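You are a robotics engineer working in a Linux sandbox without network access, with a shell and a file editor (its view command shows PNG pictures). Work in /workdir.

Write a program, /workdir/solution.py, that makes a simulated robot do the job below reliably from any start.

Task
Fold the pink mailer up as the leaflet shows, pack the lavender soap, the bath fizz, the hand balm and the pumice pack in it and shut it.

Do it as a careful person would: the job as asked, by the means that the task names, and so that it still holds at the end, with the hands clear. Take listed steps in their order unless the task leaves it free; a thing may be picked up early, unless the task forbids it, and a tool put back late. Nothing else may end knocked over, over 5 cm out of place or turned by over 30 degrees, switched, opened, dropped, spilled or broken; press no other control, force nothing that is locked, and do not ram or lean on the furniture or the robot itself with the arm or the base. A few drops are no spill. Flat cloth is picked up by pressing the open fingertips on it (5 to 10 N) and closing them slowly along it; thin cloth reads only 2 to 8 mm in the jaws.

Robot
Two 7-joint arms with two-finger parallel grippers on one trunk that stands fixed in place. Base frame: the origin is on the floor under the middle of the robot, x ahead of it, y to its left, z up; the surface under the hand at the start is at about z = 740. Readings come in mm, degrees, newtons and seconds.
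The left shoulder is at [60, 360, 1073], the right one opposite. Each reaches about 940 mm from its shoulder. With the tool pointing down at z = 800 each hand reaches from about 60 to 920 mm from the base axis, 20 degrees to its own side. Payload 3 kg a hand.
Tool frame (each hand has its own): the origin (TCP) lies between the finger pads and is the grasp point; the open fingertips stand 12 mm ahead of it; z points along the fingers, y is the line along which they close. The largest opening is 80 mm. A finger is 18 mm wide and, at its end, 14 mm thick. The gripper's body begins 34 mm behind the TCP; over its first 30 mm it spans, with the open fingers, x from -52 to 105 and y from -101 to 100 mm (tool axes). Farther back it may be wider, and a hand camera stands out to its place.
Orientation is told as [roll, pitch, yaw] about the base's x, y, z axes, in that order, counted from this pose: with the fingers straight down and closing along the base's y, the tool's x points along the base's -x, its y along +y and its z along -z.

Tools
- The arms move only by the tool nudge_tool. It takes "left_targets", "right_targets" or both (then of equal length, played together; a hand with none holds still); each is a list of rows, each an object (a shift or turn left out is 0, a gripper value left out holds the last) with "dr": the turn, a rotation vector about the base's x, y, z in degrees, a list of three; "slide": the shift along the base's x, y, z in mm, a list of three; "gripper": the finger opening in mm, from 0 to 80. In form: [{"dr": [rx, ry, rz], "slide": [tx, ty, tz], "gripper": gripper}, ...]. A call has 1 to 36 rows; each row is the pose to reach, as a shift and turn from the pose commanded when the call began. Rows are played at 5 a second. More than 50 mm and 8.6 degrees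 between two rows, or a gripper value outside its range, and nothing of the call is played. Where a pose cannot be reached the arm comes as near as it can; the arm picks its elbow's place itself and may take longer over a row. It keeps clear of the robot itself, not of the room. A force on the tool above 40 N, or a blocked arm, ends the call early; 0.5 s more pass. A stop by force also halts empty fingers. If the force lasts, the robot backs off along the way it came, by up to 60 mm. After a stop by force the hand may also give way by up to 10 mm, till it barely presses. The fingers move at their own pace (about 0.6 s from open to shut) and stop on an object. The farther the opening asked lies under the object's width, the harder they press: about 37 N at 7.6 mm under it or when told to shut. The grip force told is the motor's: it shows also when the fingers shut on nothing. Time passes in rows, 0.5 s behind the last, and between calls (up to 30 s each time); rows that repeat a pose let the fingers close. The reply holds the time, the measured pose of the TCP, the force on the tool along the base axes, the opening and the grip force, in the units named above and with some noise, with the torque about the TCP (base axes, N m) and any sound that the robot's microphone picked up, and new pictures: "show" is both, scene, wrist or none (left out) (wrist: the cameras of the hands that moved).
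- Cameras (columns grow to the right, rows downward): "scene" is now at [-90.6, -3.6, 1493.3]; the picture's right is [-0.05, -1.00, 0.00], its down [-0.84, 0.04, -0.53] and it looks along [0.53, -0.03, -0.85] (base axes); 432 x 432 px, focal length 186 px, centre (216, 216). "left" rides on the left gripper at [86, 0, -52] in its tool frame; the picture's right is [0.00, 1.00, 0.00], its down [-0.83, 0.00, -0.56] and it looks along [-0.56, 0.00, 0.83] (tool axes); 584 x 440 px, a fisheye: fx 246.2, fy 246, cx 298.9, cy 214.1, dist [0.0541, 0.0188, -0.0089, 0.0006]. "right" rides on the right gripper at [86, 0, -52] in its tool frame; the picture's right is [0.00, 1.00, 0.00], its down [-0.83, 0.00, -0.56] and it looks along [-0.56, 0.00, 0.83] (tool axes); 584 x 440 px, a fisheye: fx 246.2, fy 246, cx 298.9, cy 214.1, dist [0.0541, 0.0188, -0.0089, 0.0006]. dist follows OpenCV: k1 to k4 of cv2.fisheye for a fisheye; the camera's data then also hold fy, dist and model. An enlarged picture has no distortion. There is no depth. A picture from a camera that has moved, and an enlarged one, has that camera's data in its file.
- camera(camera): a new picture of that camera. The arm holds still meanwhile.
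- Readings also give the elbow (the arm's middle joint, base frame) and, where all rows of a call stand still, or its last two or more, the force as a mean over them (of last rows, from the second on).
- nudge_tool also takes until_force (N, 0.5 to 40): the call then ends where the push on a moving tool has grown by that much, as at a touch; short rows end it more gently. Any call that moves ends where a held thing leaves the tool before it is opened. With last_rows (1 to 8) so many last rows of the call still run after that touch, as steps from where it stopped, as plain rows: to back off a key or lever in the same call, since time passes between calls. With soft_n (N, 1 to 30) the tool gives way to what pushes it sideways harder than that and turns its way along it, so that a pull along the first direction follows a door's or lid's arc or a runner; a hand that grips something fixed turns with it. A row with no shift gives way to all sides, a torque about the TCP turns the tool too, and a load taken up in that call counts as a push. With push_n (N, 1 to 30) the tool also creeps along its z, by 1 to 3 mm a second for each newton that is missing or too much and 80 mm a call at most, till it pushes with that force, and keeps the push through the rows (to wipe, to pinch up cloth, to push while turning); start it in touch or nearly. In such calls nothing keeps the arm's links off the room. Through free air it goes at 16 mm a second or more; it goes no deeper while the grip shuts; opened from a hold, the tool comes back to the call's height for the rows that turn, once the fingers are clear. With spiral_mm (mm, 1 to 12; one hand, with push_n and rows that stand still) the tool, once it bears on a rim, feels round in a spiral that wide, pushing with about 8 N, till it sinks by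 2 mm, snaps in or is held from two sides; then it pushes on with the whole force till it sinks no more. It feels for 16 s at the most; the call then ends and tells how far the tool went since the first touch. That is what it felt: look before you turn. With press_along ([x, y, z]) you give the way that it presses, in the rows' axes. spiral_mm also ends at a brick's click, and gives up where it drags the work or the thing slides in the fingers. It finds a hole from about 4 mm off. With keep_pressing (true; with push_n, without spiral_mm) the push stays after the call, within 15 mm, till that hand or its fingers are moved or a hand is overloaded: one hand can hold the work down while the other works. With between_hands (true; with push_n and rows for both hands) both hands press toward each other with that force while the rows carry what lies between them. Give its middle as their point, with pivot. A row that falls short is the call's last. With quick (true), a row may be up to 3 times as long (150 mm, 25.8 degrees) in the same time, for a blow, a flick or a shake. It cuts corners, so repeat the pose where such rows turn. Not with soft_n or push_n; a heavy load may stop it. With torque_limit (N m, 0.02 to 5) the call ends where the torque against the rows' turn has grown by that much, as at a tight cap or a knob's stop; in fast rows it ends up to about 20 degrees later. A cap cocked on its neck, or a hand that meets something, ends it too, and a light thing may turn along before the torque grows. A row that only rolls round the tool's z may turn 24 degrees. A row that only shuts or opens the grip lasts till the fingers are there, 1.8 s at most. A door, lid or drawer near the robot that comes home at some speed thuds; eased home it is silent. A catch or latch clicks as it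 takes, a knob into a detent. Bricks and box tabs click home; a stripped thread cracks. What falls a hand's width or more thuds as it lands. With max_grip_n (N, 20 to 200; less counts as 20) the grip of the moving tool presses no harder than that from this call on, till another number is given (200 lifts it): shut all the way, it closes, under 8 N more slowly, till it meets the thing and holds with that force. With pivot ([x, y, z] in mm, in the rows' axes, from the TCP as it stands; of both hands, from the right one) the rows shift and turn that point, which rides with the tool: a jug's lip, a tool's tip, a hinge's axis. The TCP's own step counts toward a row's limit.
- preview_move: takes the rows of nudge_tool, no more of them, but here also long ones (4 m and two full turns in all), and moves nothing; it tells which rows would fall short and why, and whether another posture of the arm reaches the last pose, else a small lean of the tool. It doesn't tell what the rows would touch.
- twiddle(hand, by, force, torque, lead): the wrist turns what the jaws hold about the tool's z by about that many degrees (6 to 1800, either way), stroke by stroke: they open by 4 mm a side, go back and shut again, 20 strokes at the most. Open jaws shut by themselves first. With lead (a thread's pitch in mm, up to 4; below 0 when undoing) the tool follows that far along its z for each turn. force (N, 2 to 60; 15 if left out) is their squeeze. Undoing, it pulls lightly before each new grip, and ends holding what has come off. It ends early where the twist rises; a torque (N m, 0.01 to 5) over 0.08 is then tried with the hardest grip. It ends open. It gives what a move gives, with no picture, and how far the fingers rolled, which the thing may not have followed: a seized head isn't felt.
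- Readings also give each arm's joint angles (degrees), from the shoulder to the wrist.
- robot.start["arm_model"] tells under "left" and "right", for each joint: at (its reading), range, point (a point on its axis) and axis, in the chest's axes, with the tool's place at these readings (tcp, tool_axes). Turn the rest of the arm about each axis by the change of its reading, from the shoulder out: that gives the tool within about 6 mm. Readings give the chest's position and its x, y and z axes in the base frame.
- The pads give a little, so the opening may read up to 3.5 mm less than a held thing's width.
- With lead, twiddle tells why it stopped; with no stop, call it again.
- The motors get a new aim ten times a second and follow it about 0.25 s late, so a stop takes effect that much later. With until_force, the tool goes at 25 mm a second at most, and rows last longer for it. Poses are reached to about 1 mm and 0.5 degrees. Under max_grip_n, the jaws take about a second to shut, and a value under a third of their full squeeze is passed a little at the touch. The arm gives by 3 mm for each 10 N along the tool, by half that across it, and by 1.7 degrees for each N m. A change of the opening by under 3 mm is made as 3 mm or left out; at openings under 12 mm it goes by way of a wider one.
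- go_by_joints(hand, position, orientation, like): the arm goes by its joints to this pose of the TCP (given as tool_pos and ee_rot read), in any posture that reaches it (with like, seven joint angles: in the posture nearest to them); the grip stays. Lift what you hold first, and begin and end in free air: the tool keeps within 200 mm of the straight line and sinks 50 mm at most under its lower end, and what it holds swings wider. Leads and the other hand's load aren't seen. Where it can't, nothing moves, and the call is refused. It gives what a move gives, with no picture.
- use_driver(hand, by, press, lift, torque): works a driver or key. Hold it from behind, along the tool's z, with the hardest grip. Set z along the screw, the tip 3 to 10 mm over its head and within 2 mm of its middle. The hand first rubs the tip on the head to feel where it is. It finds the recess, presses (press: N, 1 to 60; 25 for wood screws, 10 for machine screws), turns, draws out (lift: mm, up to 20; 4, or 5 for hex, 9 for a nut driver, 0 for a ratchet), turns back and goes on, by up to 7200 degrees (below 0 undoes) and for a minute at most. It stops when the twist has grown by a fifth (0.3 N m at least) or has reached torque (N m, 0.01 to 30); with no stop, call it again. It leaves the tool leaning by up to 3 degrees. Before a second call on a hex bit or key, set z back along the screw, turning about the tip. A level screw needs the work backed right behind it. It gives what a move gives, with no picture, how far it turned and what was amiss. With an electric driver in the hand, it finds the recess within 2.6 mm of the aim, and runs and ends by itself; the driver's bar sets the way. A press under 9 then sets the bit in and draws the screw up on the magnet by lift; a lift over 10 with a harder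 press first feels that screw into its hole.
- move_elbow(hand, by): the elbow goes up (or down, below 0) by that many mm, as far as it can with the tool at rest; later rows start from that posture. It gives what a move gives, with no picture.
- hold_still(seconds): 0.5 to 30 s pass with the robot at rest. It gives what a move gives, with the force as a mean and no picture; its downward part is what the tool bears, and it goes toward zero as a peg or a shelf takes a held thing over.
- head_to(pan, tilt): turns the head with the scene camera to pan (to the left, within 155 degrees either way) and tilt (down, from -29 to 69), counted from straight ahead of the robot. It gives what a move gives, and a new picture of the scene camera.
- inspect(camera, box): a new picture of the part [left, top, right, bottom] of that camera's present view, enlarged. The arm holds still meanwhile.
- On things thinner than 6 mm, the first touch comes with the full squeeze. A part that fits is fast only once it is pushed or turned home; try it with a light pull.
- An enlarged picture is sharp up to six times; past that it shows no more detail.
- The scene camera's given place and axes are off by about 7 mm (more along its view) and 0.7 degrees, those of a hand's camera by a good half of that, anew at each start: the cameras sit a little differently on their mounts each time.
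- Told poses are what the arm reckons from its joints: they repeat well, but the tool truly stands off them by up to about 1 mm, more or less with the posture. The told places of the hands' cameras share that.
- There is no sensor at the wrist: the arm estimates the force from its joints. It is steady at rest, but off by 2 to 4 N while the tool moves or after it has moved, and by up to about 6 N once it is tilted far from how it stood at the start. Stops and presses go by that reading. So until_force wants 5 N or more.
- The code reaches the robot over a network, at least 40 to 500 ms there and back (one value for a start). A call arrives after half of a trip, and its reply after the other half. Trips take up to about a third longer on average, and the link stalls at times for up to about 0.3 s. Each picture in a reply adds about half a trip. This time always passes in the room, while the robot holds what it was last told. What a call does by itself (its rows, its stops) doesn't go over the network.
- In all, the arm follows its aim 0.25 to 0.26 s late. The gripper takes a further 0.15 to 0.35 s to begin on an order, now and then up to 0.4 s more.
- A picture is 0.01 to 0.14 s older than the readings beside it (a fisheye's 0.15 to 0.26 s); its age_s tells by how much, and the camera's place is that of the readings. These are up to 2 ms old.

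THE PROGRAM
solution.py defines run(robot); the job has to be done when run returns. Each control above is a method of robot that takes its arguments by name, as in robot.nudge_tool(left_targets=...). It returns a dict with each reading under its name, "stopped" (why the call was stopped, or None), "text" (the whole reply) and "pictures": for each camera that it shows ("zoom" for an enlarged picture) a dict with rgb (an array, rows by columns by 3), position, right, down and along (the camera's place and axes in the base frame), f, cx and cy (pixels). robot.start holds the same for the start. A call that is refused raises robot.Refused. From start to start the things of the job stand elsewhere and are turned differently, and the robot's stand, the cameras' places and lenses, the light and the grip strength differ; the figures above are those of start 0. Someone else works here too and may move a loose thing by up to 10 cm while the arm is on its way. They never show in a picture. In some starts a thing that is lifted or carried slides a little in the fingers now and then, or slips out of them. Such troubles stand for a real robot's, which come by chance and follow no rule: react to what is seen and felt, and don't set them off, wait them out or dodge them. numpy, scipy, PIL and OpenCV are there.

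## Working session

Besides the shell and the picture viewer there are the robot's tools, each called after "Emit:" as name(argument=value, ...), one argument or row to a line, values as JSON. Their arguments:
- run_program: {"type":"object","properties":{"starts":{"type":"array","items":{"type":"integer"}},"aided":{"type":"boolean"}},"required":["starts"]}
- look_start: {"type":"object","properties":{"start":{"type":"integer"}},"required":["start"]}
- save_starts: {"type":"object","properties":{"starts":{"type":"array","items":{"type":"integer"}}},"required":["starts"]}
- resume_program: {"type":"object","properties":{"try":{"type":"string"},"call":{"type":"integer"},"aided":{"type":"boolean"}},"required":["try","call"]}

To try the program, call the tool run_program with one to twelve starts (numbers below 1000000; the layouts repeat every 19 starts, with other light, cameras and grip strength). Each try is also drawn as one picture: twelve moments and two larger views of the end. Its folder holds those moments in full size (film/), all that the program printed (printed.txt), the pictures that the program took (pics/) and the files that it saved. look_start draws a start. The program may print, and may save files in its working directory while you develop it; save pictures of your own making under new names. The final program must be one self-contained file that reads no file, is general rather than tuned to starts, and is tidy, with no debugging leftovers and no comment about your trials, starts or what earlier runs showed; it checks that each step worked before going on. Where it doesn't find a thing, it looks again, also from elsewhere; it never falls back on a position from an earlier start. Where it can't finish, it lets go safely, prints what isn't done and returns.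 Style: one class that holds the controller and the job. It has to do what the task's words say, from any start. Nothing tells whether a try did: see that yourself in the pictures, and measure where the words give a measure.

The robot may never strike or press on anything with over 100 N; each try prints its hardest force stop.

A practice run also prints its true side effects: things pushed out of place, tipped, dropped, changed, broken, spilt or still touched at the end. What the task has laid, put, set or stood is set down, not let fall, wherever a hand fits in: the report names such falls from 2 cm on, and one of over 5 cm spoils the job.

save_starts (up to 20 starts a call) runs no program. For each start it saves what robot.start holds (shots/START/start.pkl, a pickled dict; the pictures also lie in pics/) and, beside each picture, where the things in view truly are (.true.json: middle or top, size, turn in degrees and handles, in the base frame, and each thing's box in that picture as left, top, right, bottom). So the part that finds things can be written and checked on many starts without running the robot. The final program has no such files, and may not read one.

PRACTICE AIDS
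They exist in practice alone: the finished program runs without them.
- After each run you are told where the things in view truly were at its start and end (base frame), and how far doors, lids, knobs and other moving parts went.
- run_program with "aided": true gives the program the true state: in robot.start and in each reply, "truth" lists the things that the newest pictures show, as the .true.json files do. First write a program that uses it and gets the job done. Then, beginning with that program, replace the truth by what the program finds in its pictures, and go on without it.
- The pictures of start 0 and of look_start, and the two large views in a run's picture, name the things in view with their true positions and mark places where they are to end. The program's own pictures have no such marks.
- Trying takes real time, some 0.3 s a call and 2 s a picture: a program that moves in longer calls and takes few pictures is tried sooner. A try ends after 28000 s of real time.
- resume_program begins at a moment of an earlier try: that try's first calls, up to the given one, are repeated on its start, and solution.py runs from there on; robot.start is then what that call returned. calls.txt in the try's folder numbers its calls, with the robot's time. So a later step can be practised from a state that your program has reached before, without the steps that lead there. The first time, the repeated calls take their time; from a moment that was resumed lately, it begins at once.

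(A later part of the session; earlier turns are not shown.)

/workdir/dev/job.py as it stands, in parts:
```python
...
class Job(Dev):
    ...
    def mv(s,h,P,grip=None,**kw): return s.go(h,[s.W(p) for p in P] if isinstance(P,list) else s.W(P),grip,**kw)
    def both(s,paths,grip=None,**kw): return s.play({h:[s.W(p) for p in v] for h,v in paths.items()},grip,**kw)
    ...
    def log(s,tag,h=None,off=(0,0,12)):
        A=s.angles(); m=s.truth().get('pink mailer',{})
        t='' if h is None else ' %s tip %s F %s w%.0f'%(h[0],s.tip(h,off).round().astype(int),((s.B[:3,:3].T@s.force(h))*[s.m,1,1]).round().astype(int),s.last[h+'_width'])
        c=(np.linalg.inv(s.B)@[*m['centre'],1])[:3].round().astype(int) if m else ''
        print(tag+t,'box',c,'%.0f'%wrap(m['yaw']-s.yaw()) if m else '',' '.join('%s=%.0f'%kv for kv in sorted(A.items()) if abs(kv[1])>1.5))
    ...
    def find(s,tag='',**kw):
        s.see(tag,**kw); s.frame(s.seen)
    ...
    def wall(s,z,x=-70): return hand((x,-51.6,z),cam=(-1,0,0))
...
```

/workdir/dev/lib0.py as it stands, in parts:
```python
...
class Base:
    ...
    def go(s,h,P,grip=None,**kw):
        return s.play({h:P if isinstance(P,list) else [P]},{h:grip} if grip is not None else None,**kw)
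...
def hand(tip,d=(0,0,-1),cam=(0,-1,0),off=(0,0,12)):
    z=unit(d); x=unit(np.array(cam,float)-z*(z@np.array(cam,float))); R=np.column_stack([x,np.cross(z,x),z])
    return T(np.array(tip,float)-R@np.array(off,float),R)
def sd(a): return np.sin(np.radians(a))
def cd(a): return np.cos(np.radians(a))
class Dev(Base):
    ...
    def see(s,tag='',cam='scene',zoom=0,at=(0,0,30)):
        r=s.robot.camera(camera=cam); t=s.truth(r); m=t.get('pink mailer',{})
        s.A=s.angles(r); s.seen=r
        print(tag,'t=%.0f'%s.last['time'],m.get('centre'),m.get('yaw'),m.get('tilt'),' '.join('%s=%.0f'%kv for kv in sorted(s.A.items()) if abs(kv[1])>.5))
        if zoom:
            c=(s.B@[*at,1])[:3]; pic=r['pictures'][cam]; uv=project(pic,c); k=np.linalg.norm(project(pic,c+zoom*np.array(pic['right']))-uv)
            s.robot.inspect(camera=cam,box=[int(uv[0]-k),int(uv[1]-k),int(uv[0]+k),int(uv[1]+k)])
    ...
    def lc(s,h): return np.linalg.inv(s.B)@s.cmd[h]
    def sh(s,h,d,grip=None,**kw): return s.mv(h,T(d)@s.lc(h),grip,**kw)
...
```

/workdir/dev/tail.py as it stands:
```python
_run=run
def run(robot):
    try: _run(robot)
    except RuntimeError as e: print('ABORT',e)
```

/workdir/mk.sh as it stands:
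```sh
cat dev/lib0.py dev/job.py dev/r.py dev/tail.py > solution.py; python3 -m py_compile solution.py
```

View /workdir/pics/leaf.png

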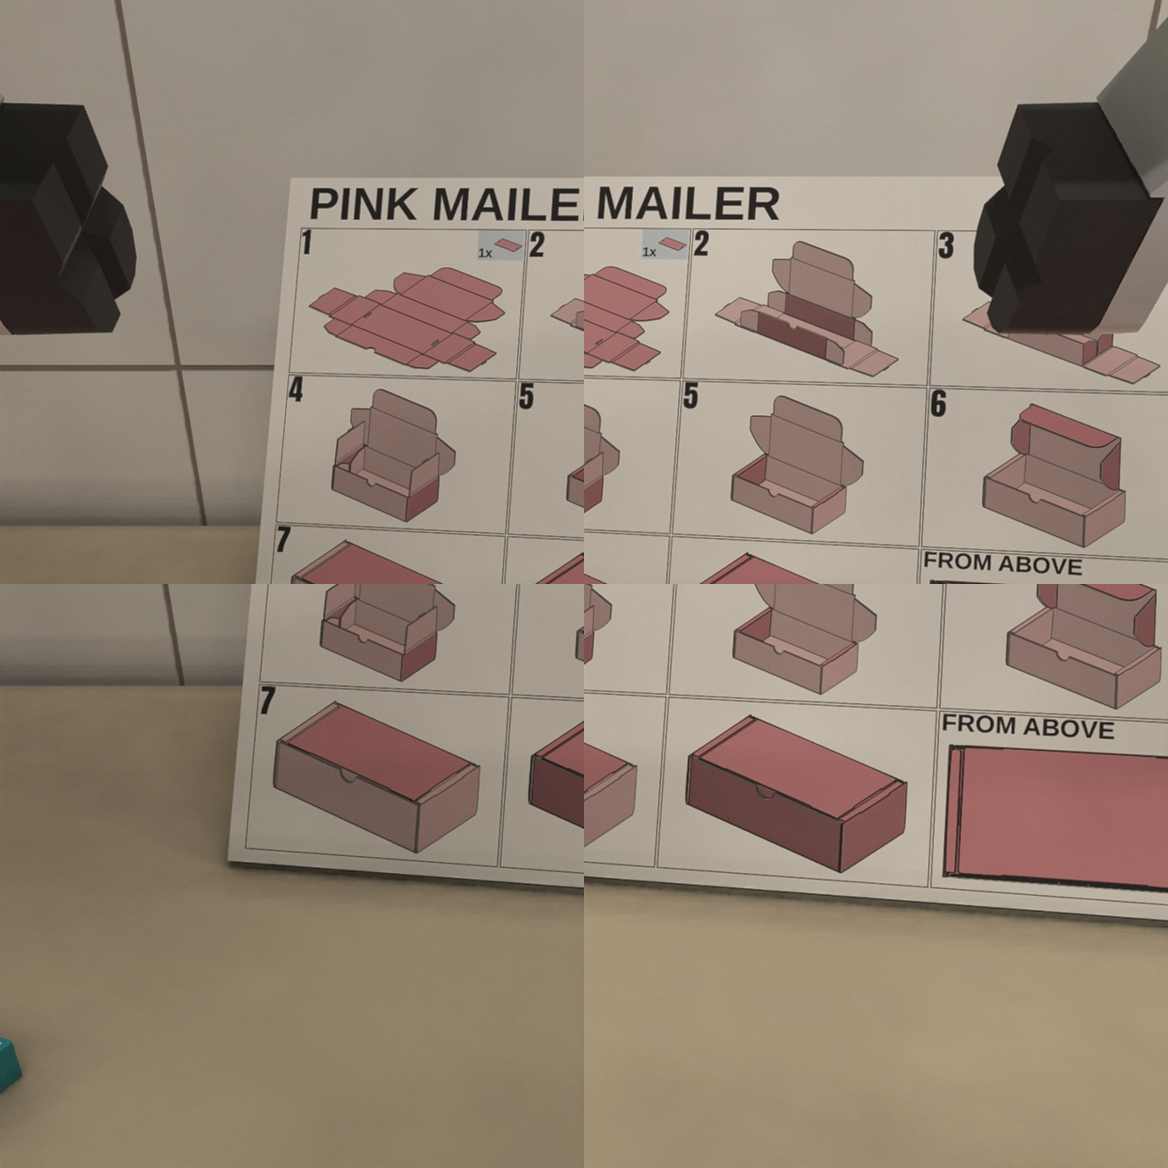

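View /workdir/pics/rect.png

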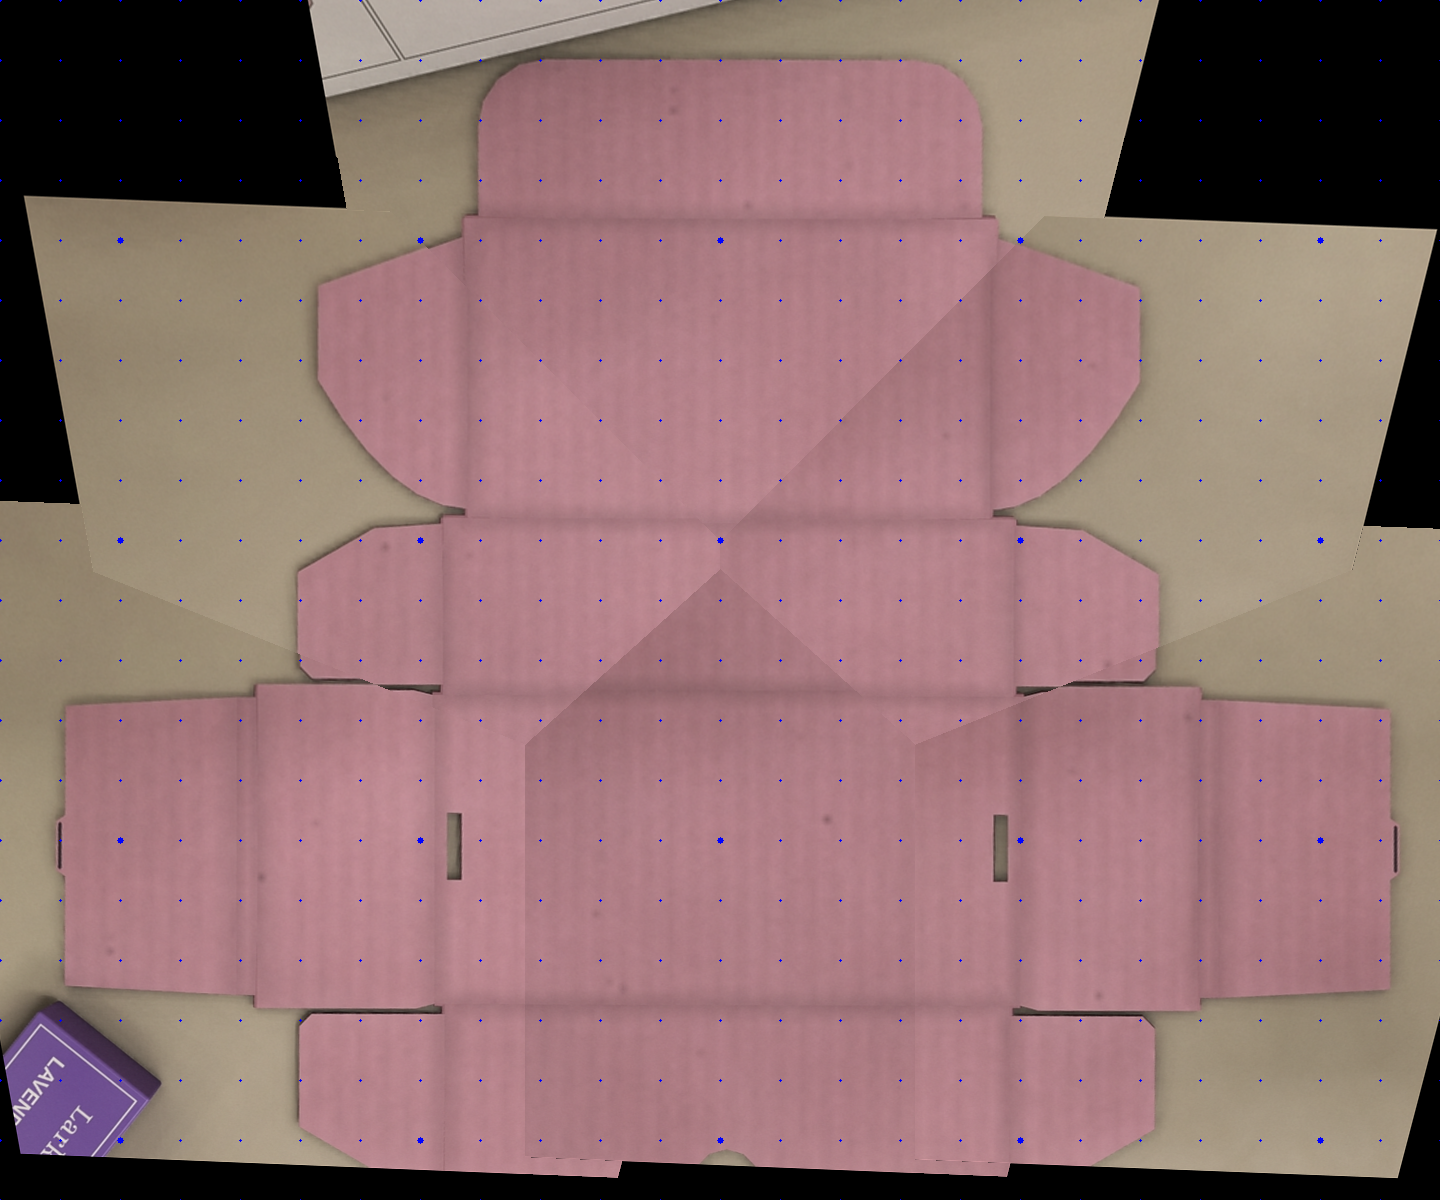

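```bash
cd /workdir; cat runs/036_start11/printed.txt; tail -25 runs/036_start11/calls.txt | cut -c1-150; cat runs/035_start11/printed.txt; ls runs/036_start11/pics runs/036_start11/film
```

```text
walls t=138 [459.0, -35.0, 741.0] -2.0 0 bw=74 fw=85 lbe=-1 lfe=-1 lid=-9 rfe=-1 tf=1
took l tip [-70 -56  28] F [-1 -1  0] w3 box [ 0 -4  2] -0 bw=72 fw=90 lid=-9
carried l tip [-70 -52  28] F [0 0 5] w3 box [0 0 2] 0 bw=71 fw=90 lid=-9
fe 90 r tip [103 -15  22] F [1 1 0] w80 box [-1  1  1] 1 fw=90 rfe=112
fe 166 r tip [ 60 -31  22] F [-1  0  0] w80 box [0 0 1] 0 fw=90 rfe=167
fe rest r tip [150 -25 120] F [2 0 0] w80 box [0 0 1] 0 bw=70 fw=90 rfe=87
low r tip [132  87  26] F [-2  0  1] w0 box [0 0 2] 0 fw=90
be 100 r tip [91 25 27] F [1 0 1] w0 box [-1  1  2] 1 bw=84 fw=90 rbe=115 rfe=87
be rest r tip [247  10 140] F [1 1 0] w0 box [0 0 1] 0 bw=75 fw=90 lid=-9
be 90 r tip [103  23  26] F [0 0 2] w80 box [0 0 1] 1 fw=90 rbe=100 rfe=87
be 166 r tip [60 39 25] F [1 2 0] w80 box [-1  1  2] 1 fw=90 rbe=158 rfe=87
be rest r tip [169  -1 130] F [0 0 0] w80 box [0 0 2] 0 bw=56 fw=90 rbe=68
end t=193 [470.0, 0.0, 742.0] -90.0 0 bw=56 fw=90 lbe=-1 lfe=-1 rbe=68
48 126.2 s nudge_tool
49 126.5 s camera
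50 127.0 s inspect
51 130.7 s nudge_tool
52 133.7 s nudge_tool
53 137.8 s nudge_tool
54 138.2 s camera
55 138.8 s camera
56 143.7 s nudge_tool
57 145.3 s nudge_tool
58 146.4 s nudge_tool
59 150.6 s nudge_tool
60 153.5 s nudge_tool
61 156.5 s nudge_tool
62 159.9 s nudge_tool
63 164.7 s nudge_tool
64 170.8 s nudge_tool
65 173.9 s nudge_tool
66 179.5 s nudge_tool
67 181.8 s nudge_tool
68 183.9 s nudge_tool
69 187.8 s nudge_tool
70 192.6 s nudge_tool
71 193.0 s camera
72 193.5 s inspect
dragged t=59 [456.0, -67.0, 742.0] -1.0 0 
0 r tip [ -28 -107    1] F [ 0 -9  1] w0 box [0 2 2] 0 
58 r tip [-28 -25 122] F [ 0 -2  1] w0 box [ 1 26 44] 0 bw=55 fw=6 low=3 row=3
off r tip [ -28 -150   70] F [ 0  1 -1] w0 box [ 1  6 19] 0 bw=20 fw=2 low=3 row=3
under r tip [-28 -88  23] F [ 1  0 -1] w0 box [ 0  0 21] -0 bw=22 fw=2 low=3
55 r tip [-28 -30 103] F [ 0 -1 -2] w0 box [ 0 19 45] -0 bw=56 fw=3 low=3
20 r tip [-28 -81  41] F [ 0 -2  2] w0 box [ 0  1 24] -0 bw=26 fw=2 low=3
unheld r tip [-28 -80  41] F [1 0 1] w0 box [ 0  3 24] -0 bw=25 fw=2
reheld l tip [-9  4  7] F [-2 -4 19] w80 box [0 0 2] -0 bw=14 fw=47
139 r tip [-27 -24  30] F [ 0 -5  2] w0 box [0 0 1] 0 bw=14 fw=136 lfe=-3 rfe=-3
pressed r tip [-27 -22  30] F [1 0 6] w0 box [0 2 1] 0 bw=14 fw=137 lfe=-6 rfe=-6
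pressed r tip [-28 -23  25] F [-1  1 13] w0 box [0 2 1] 0 bw=14 fw=141 lfe=-13 rfe=-13
free r tip [-27 -22  24] F [ 1  0 12] w0 box [0 2 1] 0 bw=17 fw=142 lfe=-12 rfe=-12
under l tip [-14 244  45] F [ 0 -2  4] w17 box [0 0 1] 0 bw=19 fw=142 lfe=-12 rfe=-12
up l tip [-14 126 179] F [0 0 1] w0 box [0 0 1] 0 bw=63 fw=142 lfe=-13 lid=9 rfe=-13 tf=2
72 l tip [-13  72  51] F [-1  4 10] w0 box [0 0 1] 0 bw=76 fw=142 lfe=-13 lid=3
120 l tip [-14  34  47] F [2 0 5] w0 box [0 0 1] 0 bw=118 fw=142 lfe=-13
139 l tip [-14  24  39] F [0 4 9] w0 box [0 0 1] 0 bw=131 fw=142 lfe=-13 lid=-12
pressed l tip [-12  23  36] F [0 3 8] w0 box [1 0 1] 0 bw=134 fw=140 lfe=-10 lid=-17
pressed l tip [-13  21  32] F [ 0  1 21] w0 box [1 0 1] 0 bw=138 fw=140 lbe=-3 lfe=-9 lid=-24 rbe=-3
 t=126 [458.0, -56.0, 741.0] -1.0 0 bw=138 fw=140 lbe=-4 lfe=-9 lid=-24 rbe=-4 tf=1
released r tip [-27 -25  26] F [0 0 5] w0 box [0 2 1] 0 bw=75 fw=138 lfe=-6 lid=-9 rfe=-6
released r tip [ -28 -117   99] F [-1  1 -2] w0 box [ 1 19  1] -1 bw=74 fw=85 lid=-9
end t=138 [459.0, -35.0, 741.0] -2.0 0 bw=74 fw=85 lbe=-1 lfe=-1 lid=-9 rfe=-1 tf=1
runs/036_start11/film:
00_59s.png
01_70s.png
02_88s.png
03_96s.png
04_109s.png
05_122s.png
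06_138s.png
07_139s.png
08_156s.png
09_165s.png
10_184s.png
11_194s.png

runs/036_start11/pics:
077_scene.json
077_scene.png
078_scene.json
078_scene.png
099_scene.json
099_scene.png
100_zoom.json
100_zoom.png
```

View /workdir/runs/036_start11/film.png

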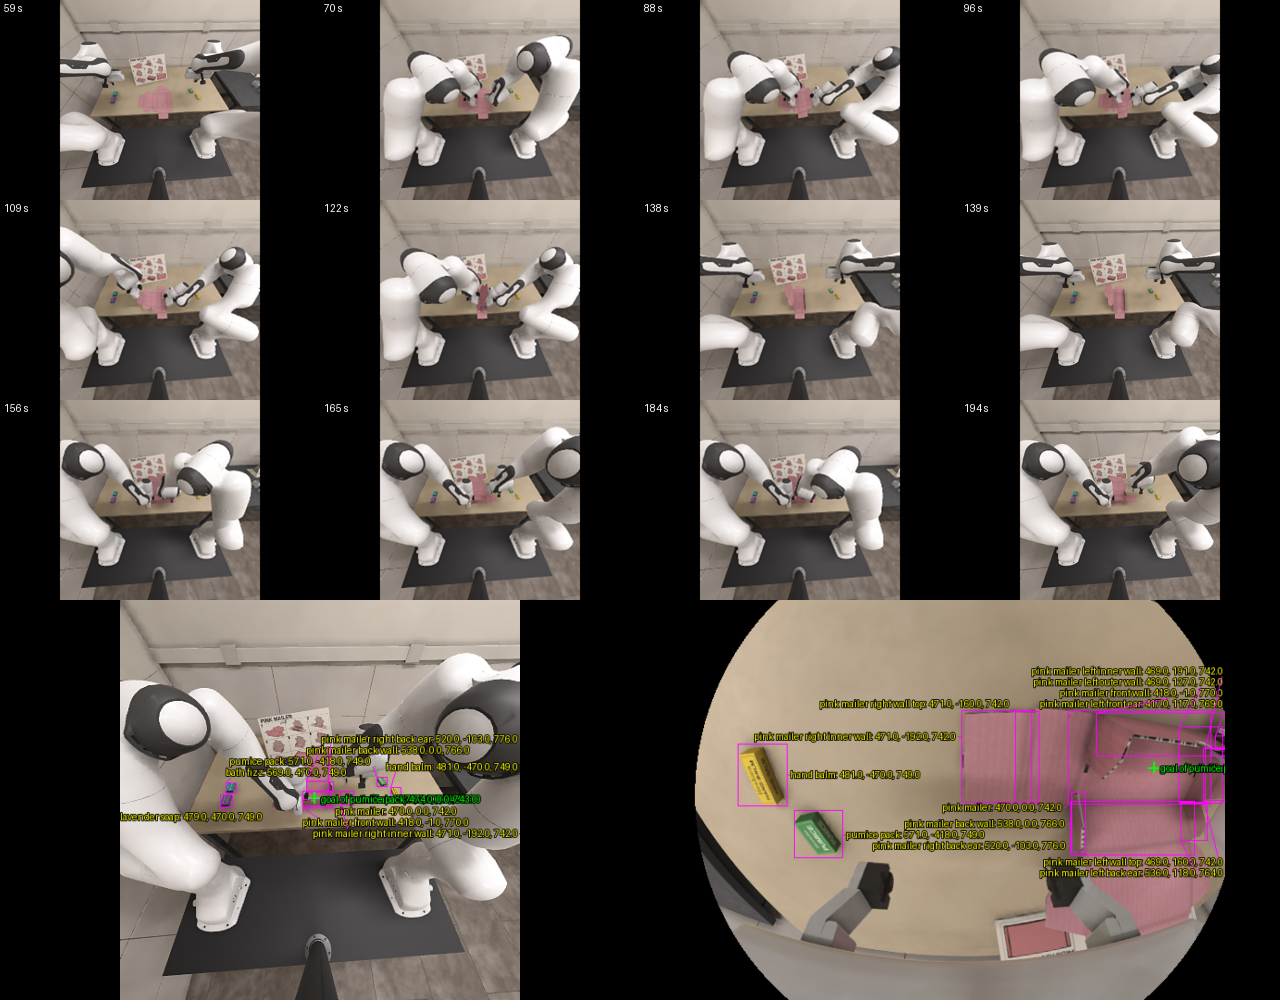

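View /workdir/pics/hands.png

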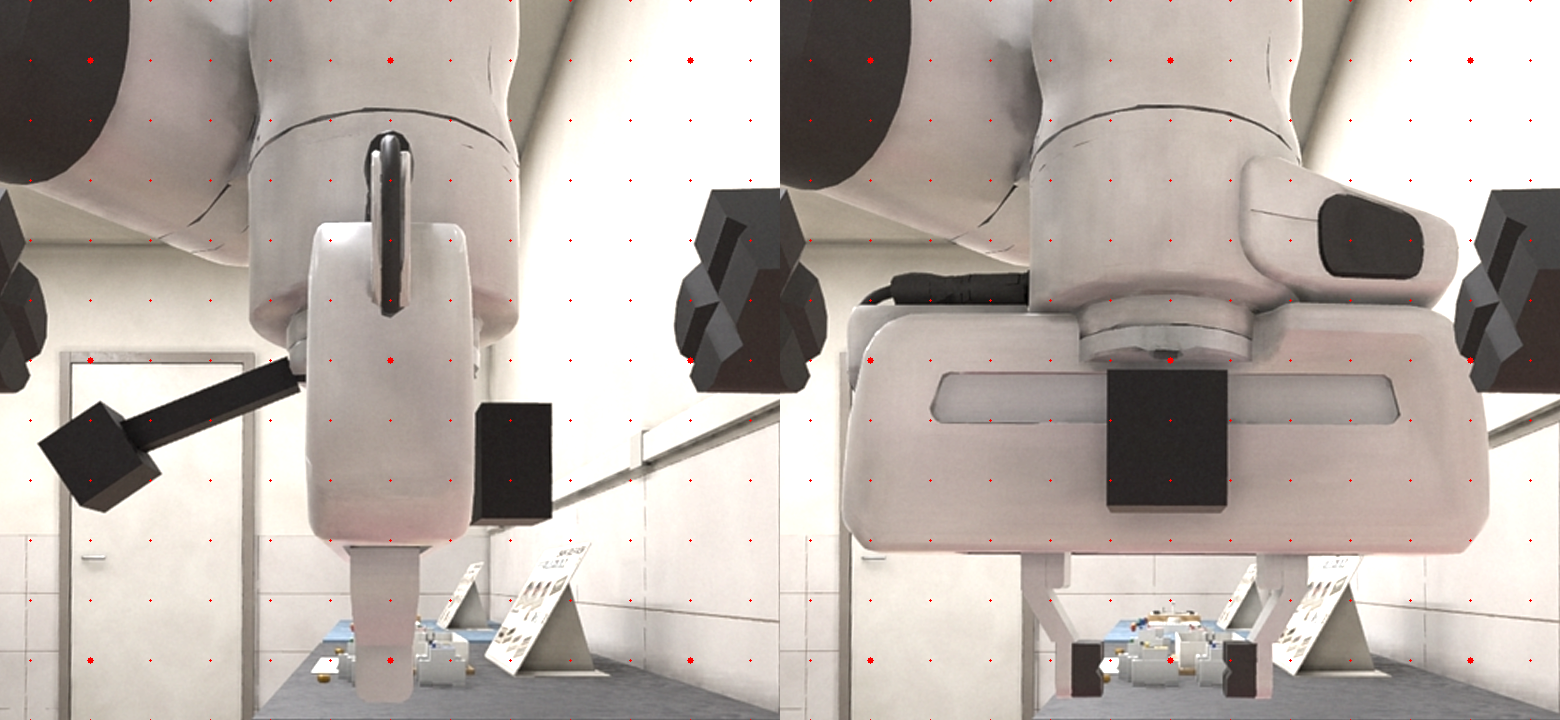

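```bash
cd /workdir; cat >> dev/job.py <<'EOF'
    def side(s,x,z,t=0,gap=0,c=14,y=-4): return hand((x,y,z),(-sd(t),0,-cd(t)),off=(0,gap/2+c,12)),gap
    def under(s,H,S):
        s.both({H:[s.wall(127),s.wall(127)],S:[s.side(250,120,45),s.side(240,58,45)]})
        s.mv(S,[s.side(198,58,45)]); s.log('under',S,(0,14,12))
        s.both({H:[s.wall(z) for z in (90,60,27)],S:[s.side(197,60,45),s.side(190,63,45),s.side(178,66,42)]},mm=15); s.log('down',S,(0,14,12))
    def roll(s,S):
        for p in ((149,88,25,20),(116,97,8,60),(82,92,0,80),(55,76,0,80)):
            s.mv(S,[s.side(*p)],mm=12); s.log('roll',S,(0,p[3]/2+14,12))
        s.see(zoom=110,at=(90,0,40))
        for x,z,g in ((54,60,70),(55,48,55),(58,38,44),(65,28,36),(75,21,26),(84,19,16),(90,19,0)):
            s.mv(S,[s.side(x,z,0,g,0) if g else s.side(95,19,0,0,0)],mm=5); s.log('roll',S,(0,g/2,12))
        s.see(zoom=110,at=(90,0,40))
EOF
cat > dev/r.py <<'EOF'
def run(robot):
    b=Job(robot); b.find('walls')
    b.under('left','right'); b.see(zoom=200); b.roll('right'); print(b.last['text'])
    b.go('right',b.cmd['right'],grip=30); b.sh('right',(0,0,100)); b.see('end',zoom=200); b.see(cam='right')
EOF
sh mk.sh
```

```text
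(no output)
```

Emit:
resume_program(
  try="036_start11",
  call=65,
  aided=true,
)

```text
start 11: the program ran to its end; ended at 200 s after 17 calls; force stops 0; side effects: gift box front is still touched; gift box right inner is still touched; picture: runs/037_start11/film.png
truly, at the start (base frame, mm): pink mailer middle [482.0, -4.0, 741.0], turned -88.0 degrees; lavender soap middle [384.0, 219.0, 749.0], turned 143.0 degrees; pink mailer inside top [486.0, -4.0, 743.0], turned -88.0 degrees; bath fizz middle [403.0, 371.0, 749.0], turned -88.0 degrees; hand balm middle [430.0, -338.0, 749.0], turned -157.0 degrees; pumice pack middle [571.0, -418.0, 749.0], turned -167.0 degrees; pink mailer right inner wall middle [488.0, -195.0, 741.0], turned to -0.0 degrees (shut 90.0, open 0.0); pink mailer right wall top middle [487.0, -164.0, 741.0], turned to -0.0 degrees (shut 90.0, open 0.0); pink mailer right outer wall middle [486.0, -132.0, 741.0], turned to -0.0 degrees (shut 90.0, open 0.0); pink mailer left inner wall middle [476.0, 187.0, 741.0], turned to -0.0 degrees (shut 90.0, open 0.0); pink mailer left wall top middle [477.0, 156.0, 741.0], turned to -0.0 degrees (shut 90.0, open 0.0); pink mailer right back ear middle [565.0, -119.0, 741.0], turned to 0.0 degrees (shut 90.0, open 0.0); pink mailer right front ear middle [407.0, -124.0, 741.0], turned to -0.0 degrees (shut 90.0, open 0.0); pink mailer left back ear middle [558.0, 116.0, 741.0], turned to 0.0 degrees (shut 90.0, open 0.0); pink mailer left outer wall middle [478.0, 123.0, 741.0], turned to -0.0 degrees (shut 90.0, open 0.0); pink mailer left lid wing middle [639.0, 109.0, 741.0], turned to 0.0 degrees (shut 90.0, open 0.0)
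truly, at the end (base frame, mm): pink mailer middle [470.0, 0.0, 742.0], turned -90.0 degrees; lavender soap middle [479.0, 470.0, 749.0], turned -180.0 degrees; pink mailer inside top [474.0, 1.0, 743.0], turned -90.0 degrees; bath fizz middle [569.0, 470.0, 749.0], turned 0.0 degrees; hand balm middle [481.0, -470.0, 749.0], turned 180.0 degrees; pumice pack middle [571.0, -418.0, 749.0], turned -167.0 degrees; pink mailer right inner wall middle [470.0, -82.0, 778.0], turned to 102.6 degrees (shut 90.0, open 0.0); pink mailer right outer wall middle [470.0, -98.0, 771.0], turned to 88.7 degrees (shut 90.0, open 0.0); pink mailer right front ear middle [441.0, -95.0, 769.0], turned to 89.4 degrees (shut 90.0, open 0.0); pink mailer right wall top middle [470.0, -96.0, 802.0], turned to 54.6 degrees (shut 90.0, open 0.0); pink mailer right back ear middle [514.0, -95.0, 776.0], turned to 88.8 degrees (shut 90.0, open 0.0); pink mailer left front ear middle [417.0, 118.0, 769.0], turned to -0.9 degrees (shut 90.0, open 0.0); pink mailer front wall middle [418.0, 0.0, 770.0], turned to 89.8 degrees (shut 90.0, open 0.0); pink mailer left outer wall middle [469.0, 128.0, 742.0], turned to 0.3 degrees (shut 90.0, open 0.0); pink mailer left wall top middle [469.0, 160.0, 742.0], turned to -0.0 degrees (shut 90.0, open 0.0); pink mailer back wall middle [534.0, 1.0, 768.0], turned to 64.0 degrees (shut 90.0, open 0.0)
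truly, parts that move: pink mailer right inner wall turns from 90 (shut) to 0 (open) degrees: -0 at the start, -0 to 102.6 on the way, 102.6 at the end; pink mailer right wall top turns from 90 (shut) to 0 (open) degrees: -0 at the start, -0 to 70.4 on the way, 54.6 at the end; pink mailer right outer wall turns from 90 (shut) to 0 (open) degrees: -0 at the start, -0 to 90.5 on the way, 88.7 at the end; pink mailer left inner wall turns from 90 (shut) to 0 (open) degrees: -0 at the start, -0 to -0 on the way, -0 at the end; pink mailer left wall top turns from 90 (shut) to 0 (open) degrees: -0 at the start, -0 to -0 on the way, -0 at the end; pink mailer right back ear turns from 90 (shut) to 0 (open) degrees: 0 at the start, -1.1 to 114.6 on the way, 88.8 at the end; pink mailer right front ear turns from 90 (shut) to 0 (open) degrees: -0 at the start, -0.9 to 167 on the way, 89.4 at the end; pink mailer left back ear turns from 90 (shut) to 0 (open) degrees: 0 at the start, -1.1 to 0 on the way, -1.1 at the end
walls t=174 [471.0, 1.0, 742.0] -89.0 0 bw=83 fw=90 lfe=-1 rbe=114 rfe=87
under r tip [200  -3  58] F [6 3 1] w0 box [ -5 -13  68] -3 fw=61 rbe=59 rfe=87 riw=12 row=3 rwt=12
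down r tip [178  -5  67] F [4 0 2] w0 box [-1  0  1] 0 fw=90 rbe=59 rfe=87 riw=10 row=30 rwt=11
 t=183 [471.0, 2.0, 741.0] -89.0 0 fw=90 lbe=-1 lfe=-1 rbe=59 rfe=87 riw=11 row=30 rwt=12
roll r tip [149  -4  88] F [1 0 2] w20 box [-1  0  1] 0 fw=90 rbe=68 rfe=87 riw=10 row=52 rwt=11
roll r tip [116  -4  97] F [ 2  2 -2] w60 box [0 0 1] 0 fw=90 rbe=82 rfe=88 riw=8 row=75 rwt=8
roll r tip [82 -4 91] F [4 2 1] w79 box [ 0 -1  2] -1 fw=90 rbe=90 rfe=90 riw=12 row=90 rwt=18
roll r tip [55 -4 76] F [3 1 2] w79 box [-1 -1  1] 0 fw=90 rbe=93 rfe=90 riw=16 row=90 rwt=56
 t=190 [470.0, 2.0, 741.0] -89.0 0 fw=90 lfe=-1 rbe=94 rfe=90 riw=16 row=90 rwt=56
roll r tip [54 -5 61] F [-2  0  3] w69 box [ 0 -1  1] 0 fw=90 rbe=97 rfe=90 riw=23 row=90 rwt=70
roll r tip [55 -4 49] F [2 0 3] w56 box [ 0 -1  1] 0 bw=64 fw=90 rbe=94 rfe=89 riw=42 row=89 rwt=70
roll r tip [58 -4 39] F [1 2 4] w45 box [ 0 -1  1] -1 bw=64 fw=90 rbe=90 rfe=89 riw=58 row=88 rwt=68
roll r tip [65 -5 29] F [1 1 4] w36 box [ 0 -1  1] -1 bw=64 fw=90 rbe=92 rfe=90 riw=80 row=90 rwt=62
  note: stopped in row 2 (right hand): the held thing left the tool; the commanded pose is now the measured one
 left [417.9, 69.8, 779.0] [0.1, -0.2, -89.7] err [-0.4 -0.7  0. ] F [1.3, -1.9, 1.3] w 3.0
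 right [466.2, -87.5, 774.4] [0.2, -0.1, 0.5] err [0. 0. 0.] F [-0.1, 3.3, 1.5] w 26.1
[14.6, 23.7, 19.6, 142.2, -27.2, 16.8, -30.9] [-1.5, 30.1, 29.7, 135.3, -39.7, 22.6, 61.6]
ABORT short
```

```bash
cd /workdir; cat > dev/r.py <<'EOF'
def run(robot):
    b=Job(robot); b.find('walls'); S='right'; P=b.lc(S)
    for t in (0,10,30,60,120):
        b.mv(S,P,mm=15); b.log('held',S)
        while t>0: b.last=robot.hold_still(seconds=min(t,30)); t-=30
        b.sh(S,(60,0,0),mm=8); b.see('rest'); b.last=robot.hold_still(seconds=10); b.see('rest+10')
EOF
sh mk.sh
```

```text
(no output)
```

Emit:
resume_program(
  try="036_start11",
  call=65,
  aided=true,
)

```text
start 11: the program ran to its end; ended at 481 s after 34 calls; force stops 0; side effects: gift box front is still touched; picture: runs/038_start11/film.png
truly, at the start (base frame, mm): pink mailer middle [482.0, -4.0, 741.0], turned -88.0 degrees; lavender soap middle [384.0, 219.0, 749.0], turned 143.0 degrees; pink mailer inside top [486.0, -4.0, 743.0], turned -88.0 degrees; bath fizz middle [403.0, 371.0, 749.0], turned -88.0 degrees; hand balm middle [430.0, -338.0, 749.0], turned -157.0 degrees; pumice pack middle [571.0, -418.0, 749.0], turned -167.0 degrees; pink mailer right inner wall middle [488.0, -195.0, 741.0], turned to -0.0 degrees (shut 90.0, open 0.0); pink mailer right wall top middle [487.0, -164.0, 741.0], turned to -0.0 degrees (shut 90.0, open 0.0); pink mailer right outer wall middle [486.0, -132.0, 741.0], turned to -0.0 degrees (shut 90.0, open 0.0); pink mailer left inner wall middle [476.0, 187.0, 741.0], turned to -0.0 degrees (shut 90.0, open 0.0); pink mailer left wall top middle [477.0, 156.0, 741.0], turned to -0.0 degrees (shut 90.0, open 0.0); pink mailer right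 back ear middle [565.0, -119.0, 741.0], turned to 0.0 degrees (shut 90.0, open 0.0); pink mailer right front ear middle [407.0, -124.0, 741.0], turned to -0.0 degrees (shut 90.0, open 0.0); pink mailer left back ear middle [558.0, 116.0, 741.0], turned to 0.0 degrees (shut 90.0, open 0.0); pink mailer left outer wall middle [478.0, 123.0, 741.0], turned to -0.0 degrees (shut 90.0, open 0.0); pink mailer left lid wing middle [639.0, 109.0, 741.0], turned to 0.0 degrees (shut 90.0, open 0.0)
truly, at the end (base frame, mm): pink mailer middle [470.0, 0.0, 741.0], turned -90.0 degrees; lavender soap middle [479.0, 470.0, 749.0], turned -180.0 degrees; pink mailer inside top [474.0, 0.0, 743.0], turned -90.0 degrees; bath fizz middle [569.0, 470.0, 749.0], turned 0.0 degrees; hand balm middle [481.0, -470.0, 749.0], turned 180.0 degrees; pink mailer right wall top middle [471.0, -160.0, 742.0], turned to -0.0 degrees (shut 90.0, open 0.0); pink mailer left front ear middle [417.0, 117.0, 769.0], turned to -0.9 degrees (shut 90.0, open 0.0); pink mailer right inner wall middle [472.0, -191.0, 742.0], turned to -0.0 degrees (shut 90.0, open 0.0); pink mailer right outer wall middle [471.0, -127.0, 742.0], turned to 0.0 degrees (shut 90.0, open 0.0); pink mailer right back ear middle [515.0, -104.0, 775.0], turned to 63.8 degrees (shut 90.0, open 0.0); pink mailer front wall middle [419.0, 0.0, 770.0], turned to 89.7 degrees (shut 90.0, open 0.0); pink mailer right front ear middle [442.0, -96.0, 769.0], turned to 87.2 degrees (shut 90.0, open 0.0); pink mailer left outer wall middle [469.0, 128.0, 742.0], turned to 0.1 degrees (shut 90.0, open 0.0); pink mailer left wall top middle [469.0, 160.0, 742.0], turned to -0.0 degrees (shut 90.0, open 0.0); pink mailer right lid wing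 middle [572.0, -107.0, 838.0], turned to 0.1 degrees (shut 90.0, open 0.0); pink mailer left back ear middle [532.0, 118.0, 767.0], turned to -1.0 degrees (shut 90.0, open 0.0)
truly, parts that move: pink mailer right inner wall turns from 90 (shut) to 0 (open) degrees: -0 at the start, -0 to -0 on the way, -0 at the end; pink mailer right wall top turns from 90 (shut) to 0 (open) degrees: -0 at the start, -0 to -0 on the way, -0 at the end; pink mailer right outer wall turns from 90 (shut) to 0 (open) degrees: -0 at the start, -0 to -0 on the way, 0 at the end; pink mailer left inner wall turns from 90 (shut) to 0 (open) degrees: -0 at the start, -0 to -0 on the way, -0 at the end; pink mailer left wall top turns from 90 (shut) to 0 (open) degrees: -0 at the start, -0 to -0 on the way, -0 at the end; pink mailer right back ear turns from 90 (shut) to 0 (open) degrees: 0 at the start, 0 to 114.6 on the way, 63.8 at the end; pink mailer right front ear turns from 90 (shut) to 0 (open) degrees: -0 at the start, -0 to 87.3 on the way, 87.2 at the end; pink mailer left back ear turns from 90 (shut) to 0 (open) degrees: 0 at the start, -1.1 to 0 on the way, -1 at the end
walls t=174 [471.0, 1.0, 742.0] -89.0 0 bw=83 fw=90 lfe=-1 rbe=114 rfe=87
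held r tip [93 24 27] F [1 0 1] w0 box [0 0 2] 0 bw=83 fw=90 rbe=114 rfe=87
rest t=178 [470.0, 0.0, 742.0] -90.0 0 fw=90 lbe=-1 lfe=-1 rbe=61 rfe=87
rest+10 t=189 [470.0, 0.0, 742.0] -90.0 0 fw=90 lbe=-1 lfe=-1 rbe=61 rfe=87
held r tip [92 23 26] F [ 1  1 -1] w0 box [0 0 2] 0 bw=73 fw=90 rbe=111 rfe=87
rest t=205 [470.0, 0.0, 742.0] -90.0 0 fw=90 lbe=-1 lfe=-1 rbe=64 rfe=87
rest+10 t=216 [470.0, 0.0, 742.0] -90.0 0 fw=90 lbe=-1 lfe=-1 rbe=64 rfe=87
held r tip [93 23 26] F [2 1 1] w0 box [ 0 -1  2] 0 bw=71 fw=90 rbe=110 rfe=87
rest t=252 [470.0, 0.0, 742.0] -90.0 0 fw=90 lbe=-1 lfe=-1 rbe=64 rfe=87
rest+10 t=263 [470.0, 0.0, 742.0] -90.0 0 fw=90 lbe=-1 lfe=-1 rbe=64 rfe=87
held r tip [92 23 26] F [ 2 -1 -1] w0 box [0 0 2] 0 bw=70 fw=90 rbe=110 rfe=87
rest t=329 [470.0, 0.0, 742.0] -90.0 0 fw=90 lbe=-1 lfe=-1 rbe=64 rfe=87
rest+10 t=341 [470.0, 0.0, 742.0] -90.0 0 fw=90 lbe=-1 lfe=-1 rbe=64 rfe=87
held r tip [92 23 26] F [2 0 0] w0 box [0 0 2] 0 bw=68 fw=90 rbe=110 rfe=87
rest t=469 [470.0, 0.0, 742.0] -90.0 0 fw=90 lbe=-1 lfe=-1 rbe=64 rfe=87
rest+10 t=480 [470.0, 0.0, 742.0] -90.0 0 fw=90 lbe=-1 lfe=-1 rbe=64 rfe=87
```

```bash
cd /workdir; for d in runs/*; do echo "$d $(stat -c %y $d/calls.txt 2>/dev/null | cut -c9-19) $(tail -1 $d/calls.txt | cut -c1-30)"; done; stat -c %y solution.py
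```

```text
runs/002_start1  
runs/003_start0 01 00:00:00 13 6.2 s inspect
runs/004_start11 01 00:00:00 45 53.4 s inspect
runs/005_start11 01 00:00:00 2 3.8 s camera
runs/006_start11 01 00:00:00 21 27.3 s inspect
runs/007_start11 01 00:00:00 29 35.6 s inspect
runs/008_start11 01 00:00:00 31 43.4 s inspect
runs/009_start11 01 00:00:00 30 42.1 s inspect
runs/010_start11 01 00:00:00 33 49.2 s camera
runs/011_start11 01 00:00:00 16 39.4 s nudge_tool
runs/012_start11 01 00:00:00 24 45.4 s nudge_tool
runs/013_start11 01 00:00:00 8 18.7 s nudge_tool
runs/014_start11 01 00:00:00 16 39.4 s nudge_tool
runs/015_start11 01 00:00:00 16 29.6 s nudge_tool
runs/016_start11 01 00:00:00 34 36.9 s nudge_tool
runs/017_start11 01 00:00:00 41 71.5 s nudge_tool
runs/018_start11 01 00:00:00 10 22.8 s nudge_tool
runs/019_start11 01 00:00:00 10 22.3 s nudge_tool
runs/020_start11 01 00:00:00 12 27.5 s nudge_tool
runs/021_start11 01 00:00:00 16 35.2 s nudge_tool
runs/022_start11 01 00:00:00 27 63.9 s camera
runs/023_start11 01 00:00:00 39 96.1 s nudge_tool
runs/024_start11 01 00:00:00 50 140.7 s camera
runs/025_start11 01 00:00:00 70 198.9 s nudge_tool
runs/026_start11 01 00:00:00 77 206.1 s inspect
runs/027_start11 01 00:00:00 28 74.8 s nudge_tool
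runs/028_start11 01 00:00:00 31 66.5 s nudge_tool
runs/029_start11 01 00:00:00 26 60.8 s camera
runs/030_start11 01 00:00:00 45 110.6 s inspect
runs/031_start11 01 00:00:00 37 91.8 s nudge_tool
runs/032_start11 01 00:00:00 38 101.5 s nudge_tool
runs/033_start11 01 00:00:00 38 99.6 s camera
runs/034_start11 01 00:00:00 42 101.7 s camera
runs/035_start11 01 00:00:00 55 138.7 s inspect
runs/036_start11 01 00:00:00 72 193.5 s inspect
runs/037_start11 01 00:00:00 82 199.9 s nudge_tool
runs/038_start11 01 00:00:00 99 480.7 s camera
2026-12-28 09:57:18.889526805 +0000tail: cannot open 'runs/002_start1/calls.txt' for reading: No such file or directory
```

```bash
cd /workdir; cat > dev/r.py <<'EOF'
import time
def run(robot):
    t=time.time(); print('wall',time.strftime('%X'))
    robot.hold_still(seconds=10); print('hold 10',time.time()-t); t=time.time()
    robot.nudge_tool(left_targets=[dict(slide=[0,0,-2*i]) for i in range(25)]); print('move 5.5',time.time()-t); t=time.time()
    robot.camera(camera='scene'); print('cam',time.time()-t); t=time.time()
    robot.camera(camera='left'); print('cam',time.time()-t); t=time.time()
    robot.inspect(camera='scene',box=[150,150,250,250]); print('insp',time.time()-t,time.strftime('%X'))
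EOF
sh mk.sh
```

```text
(no output)
```

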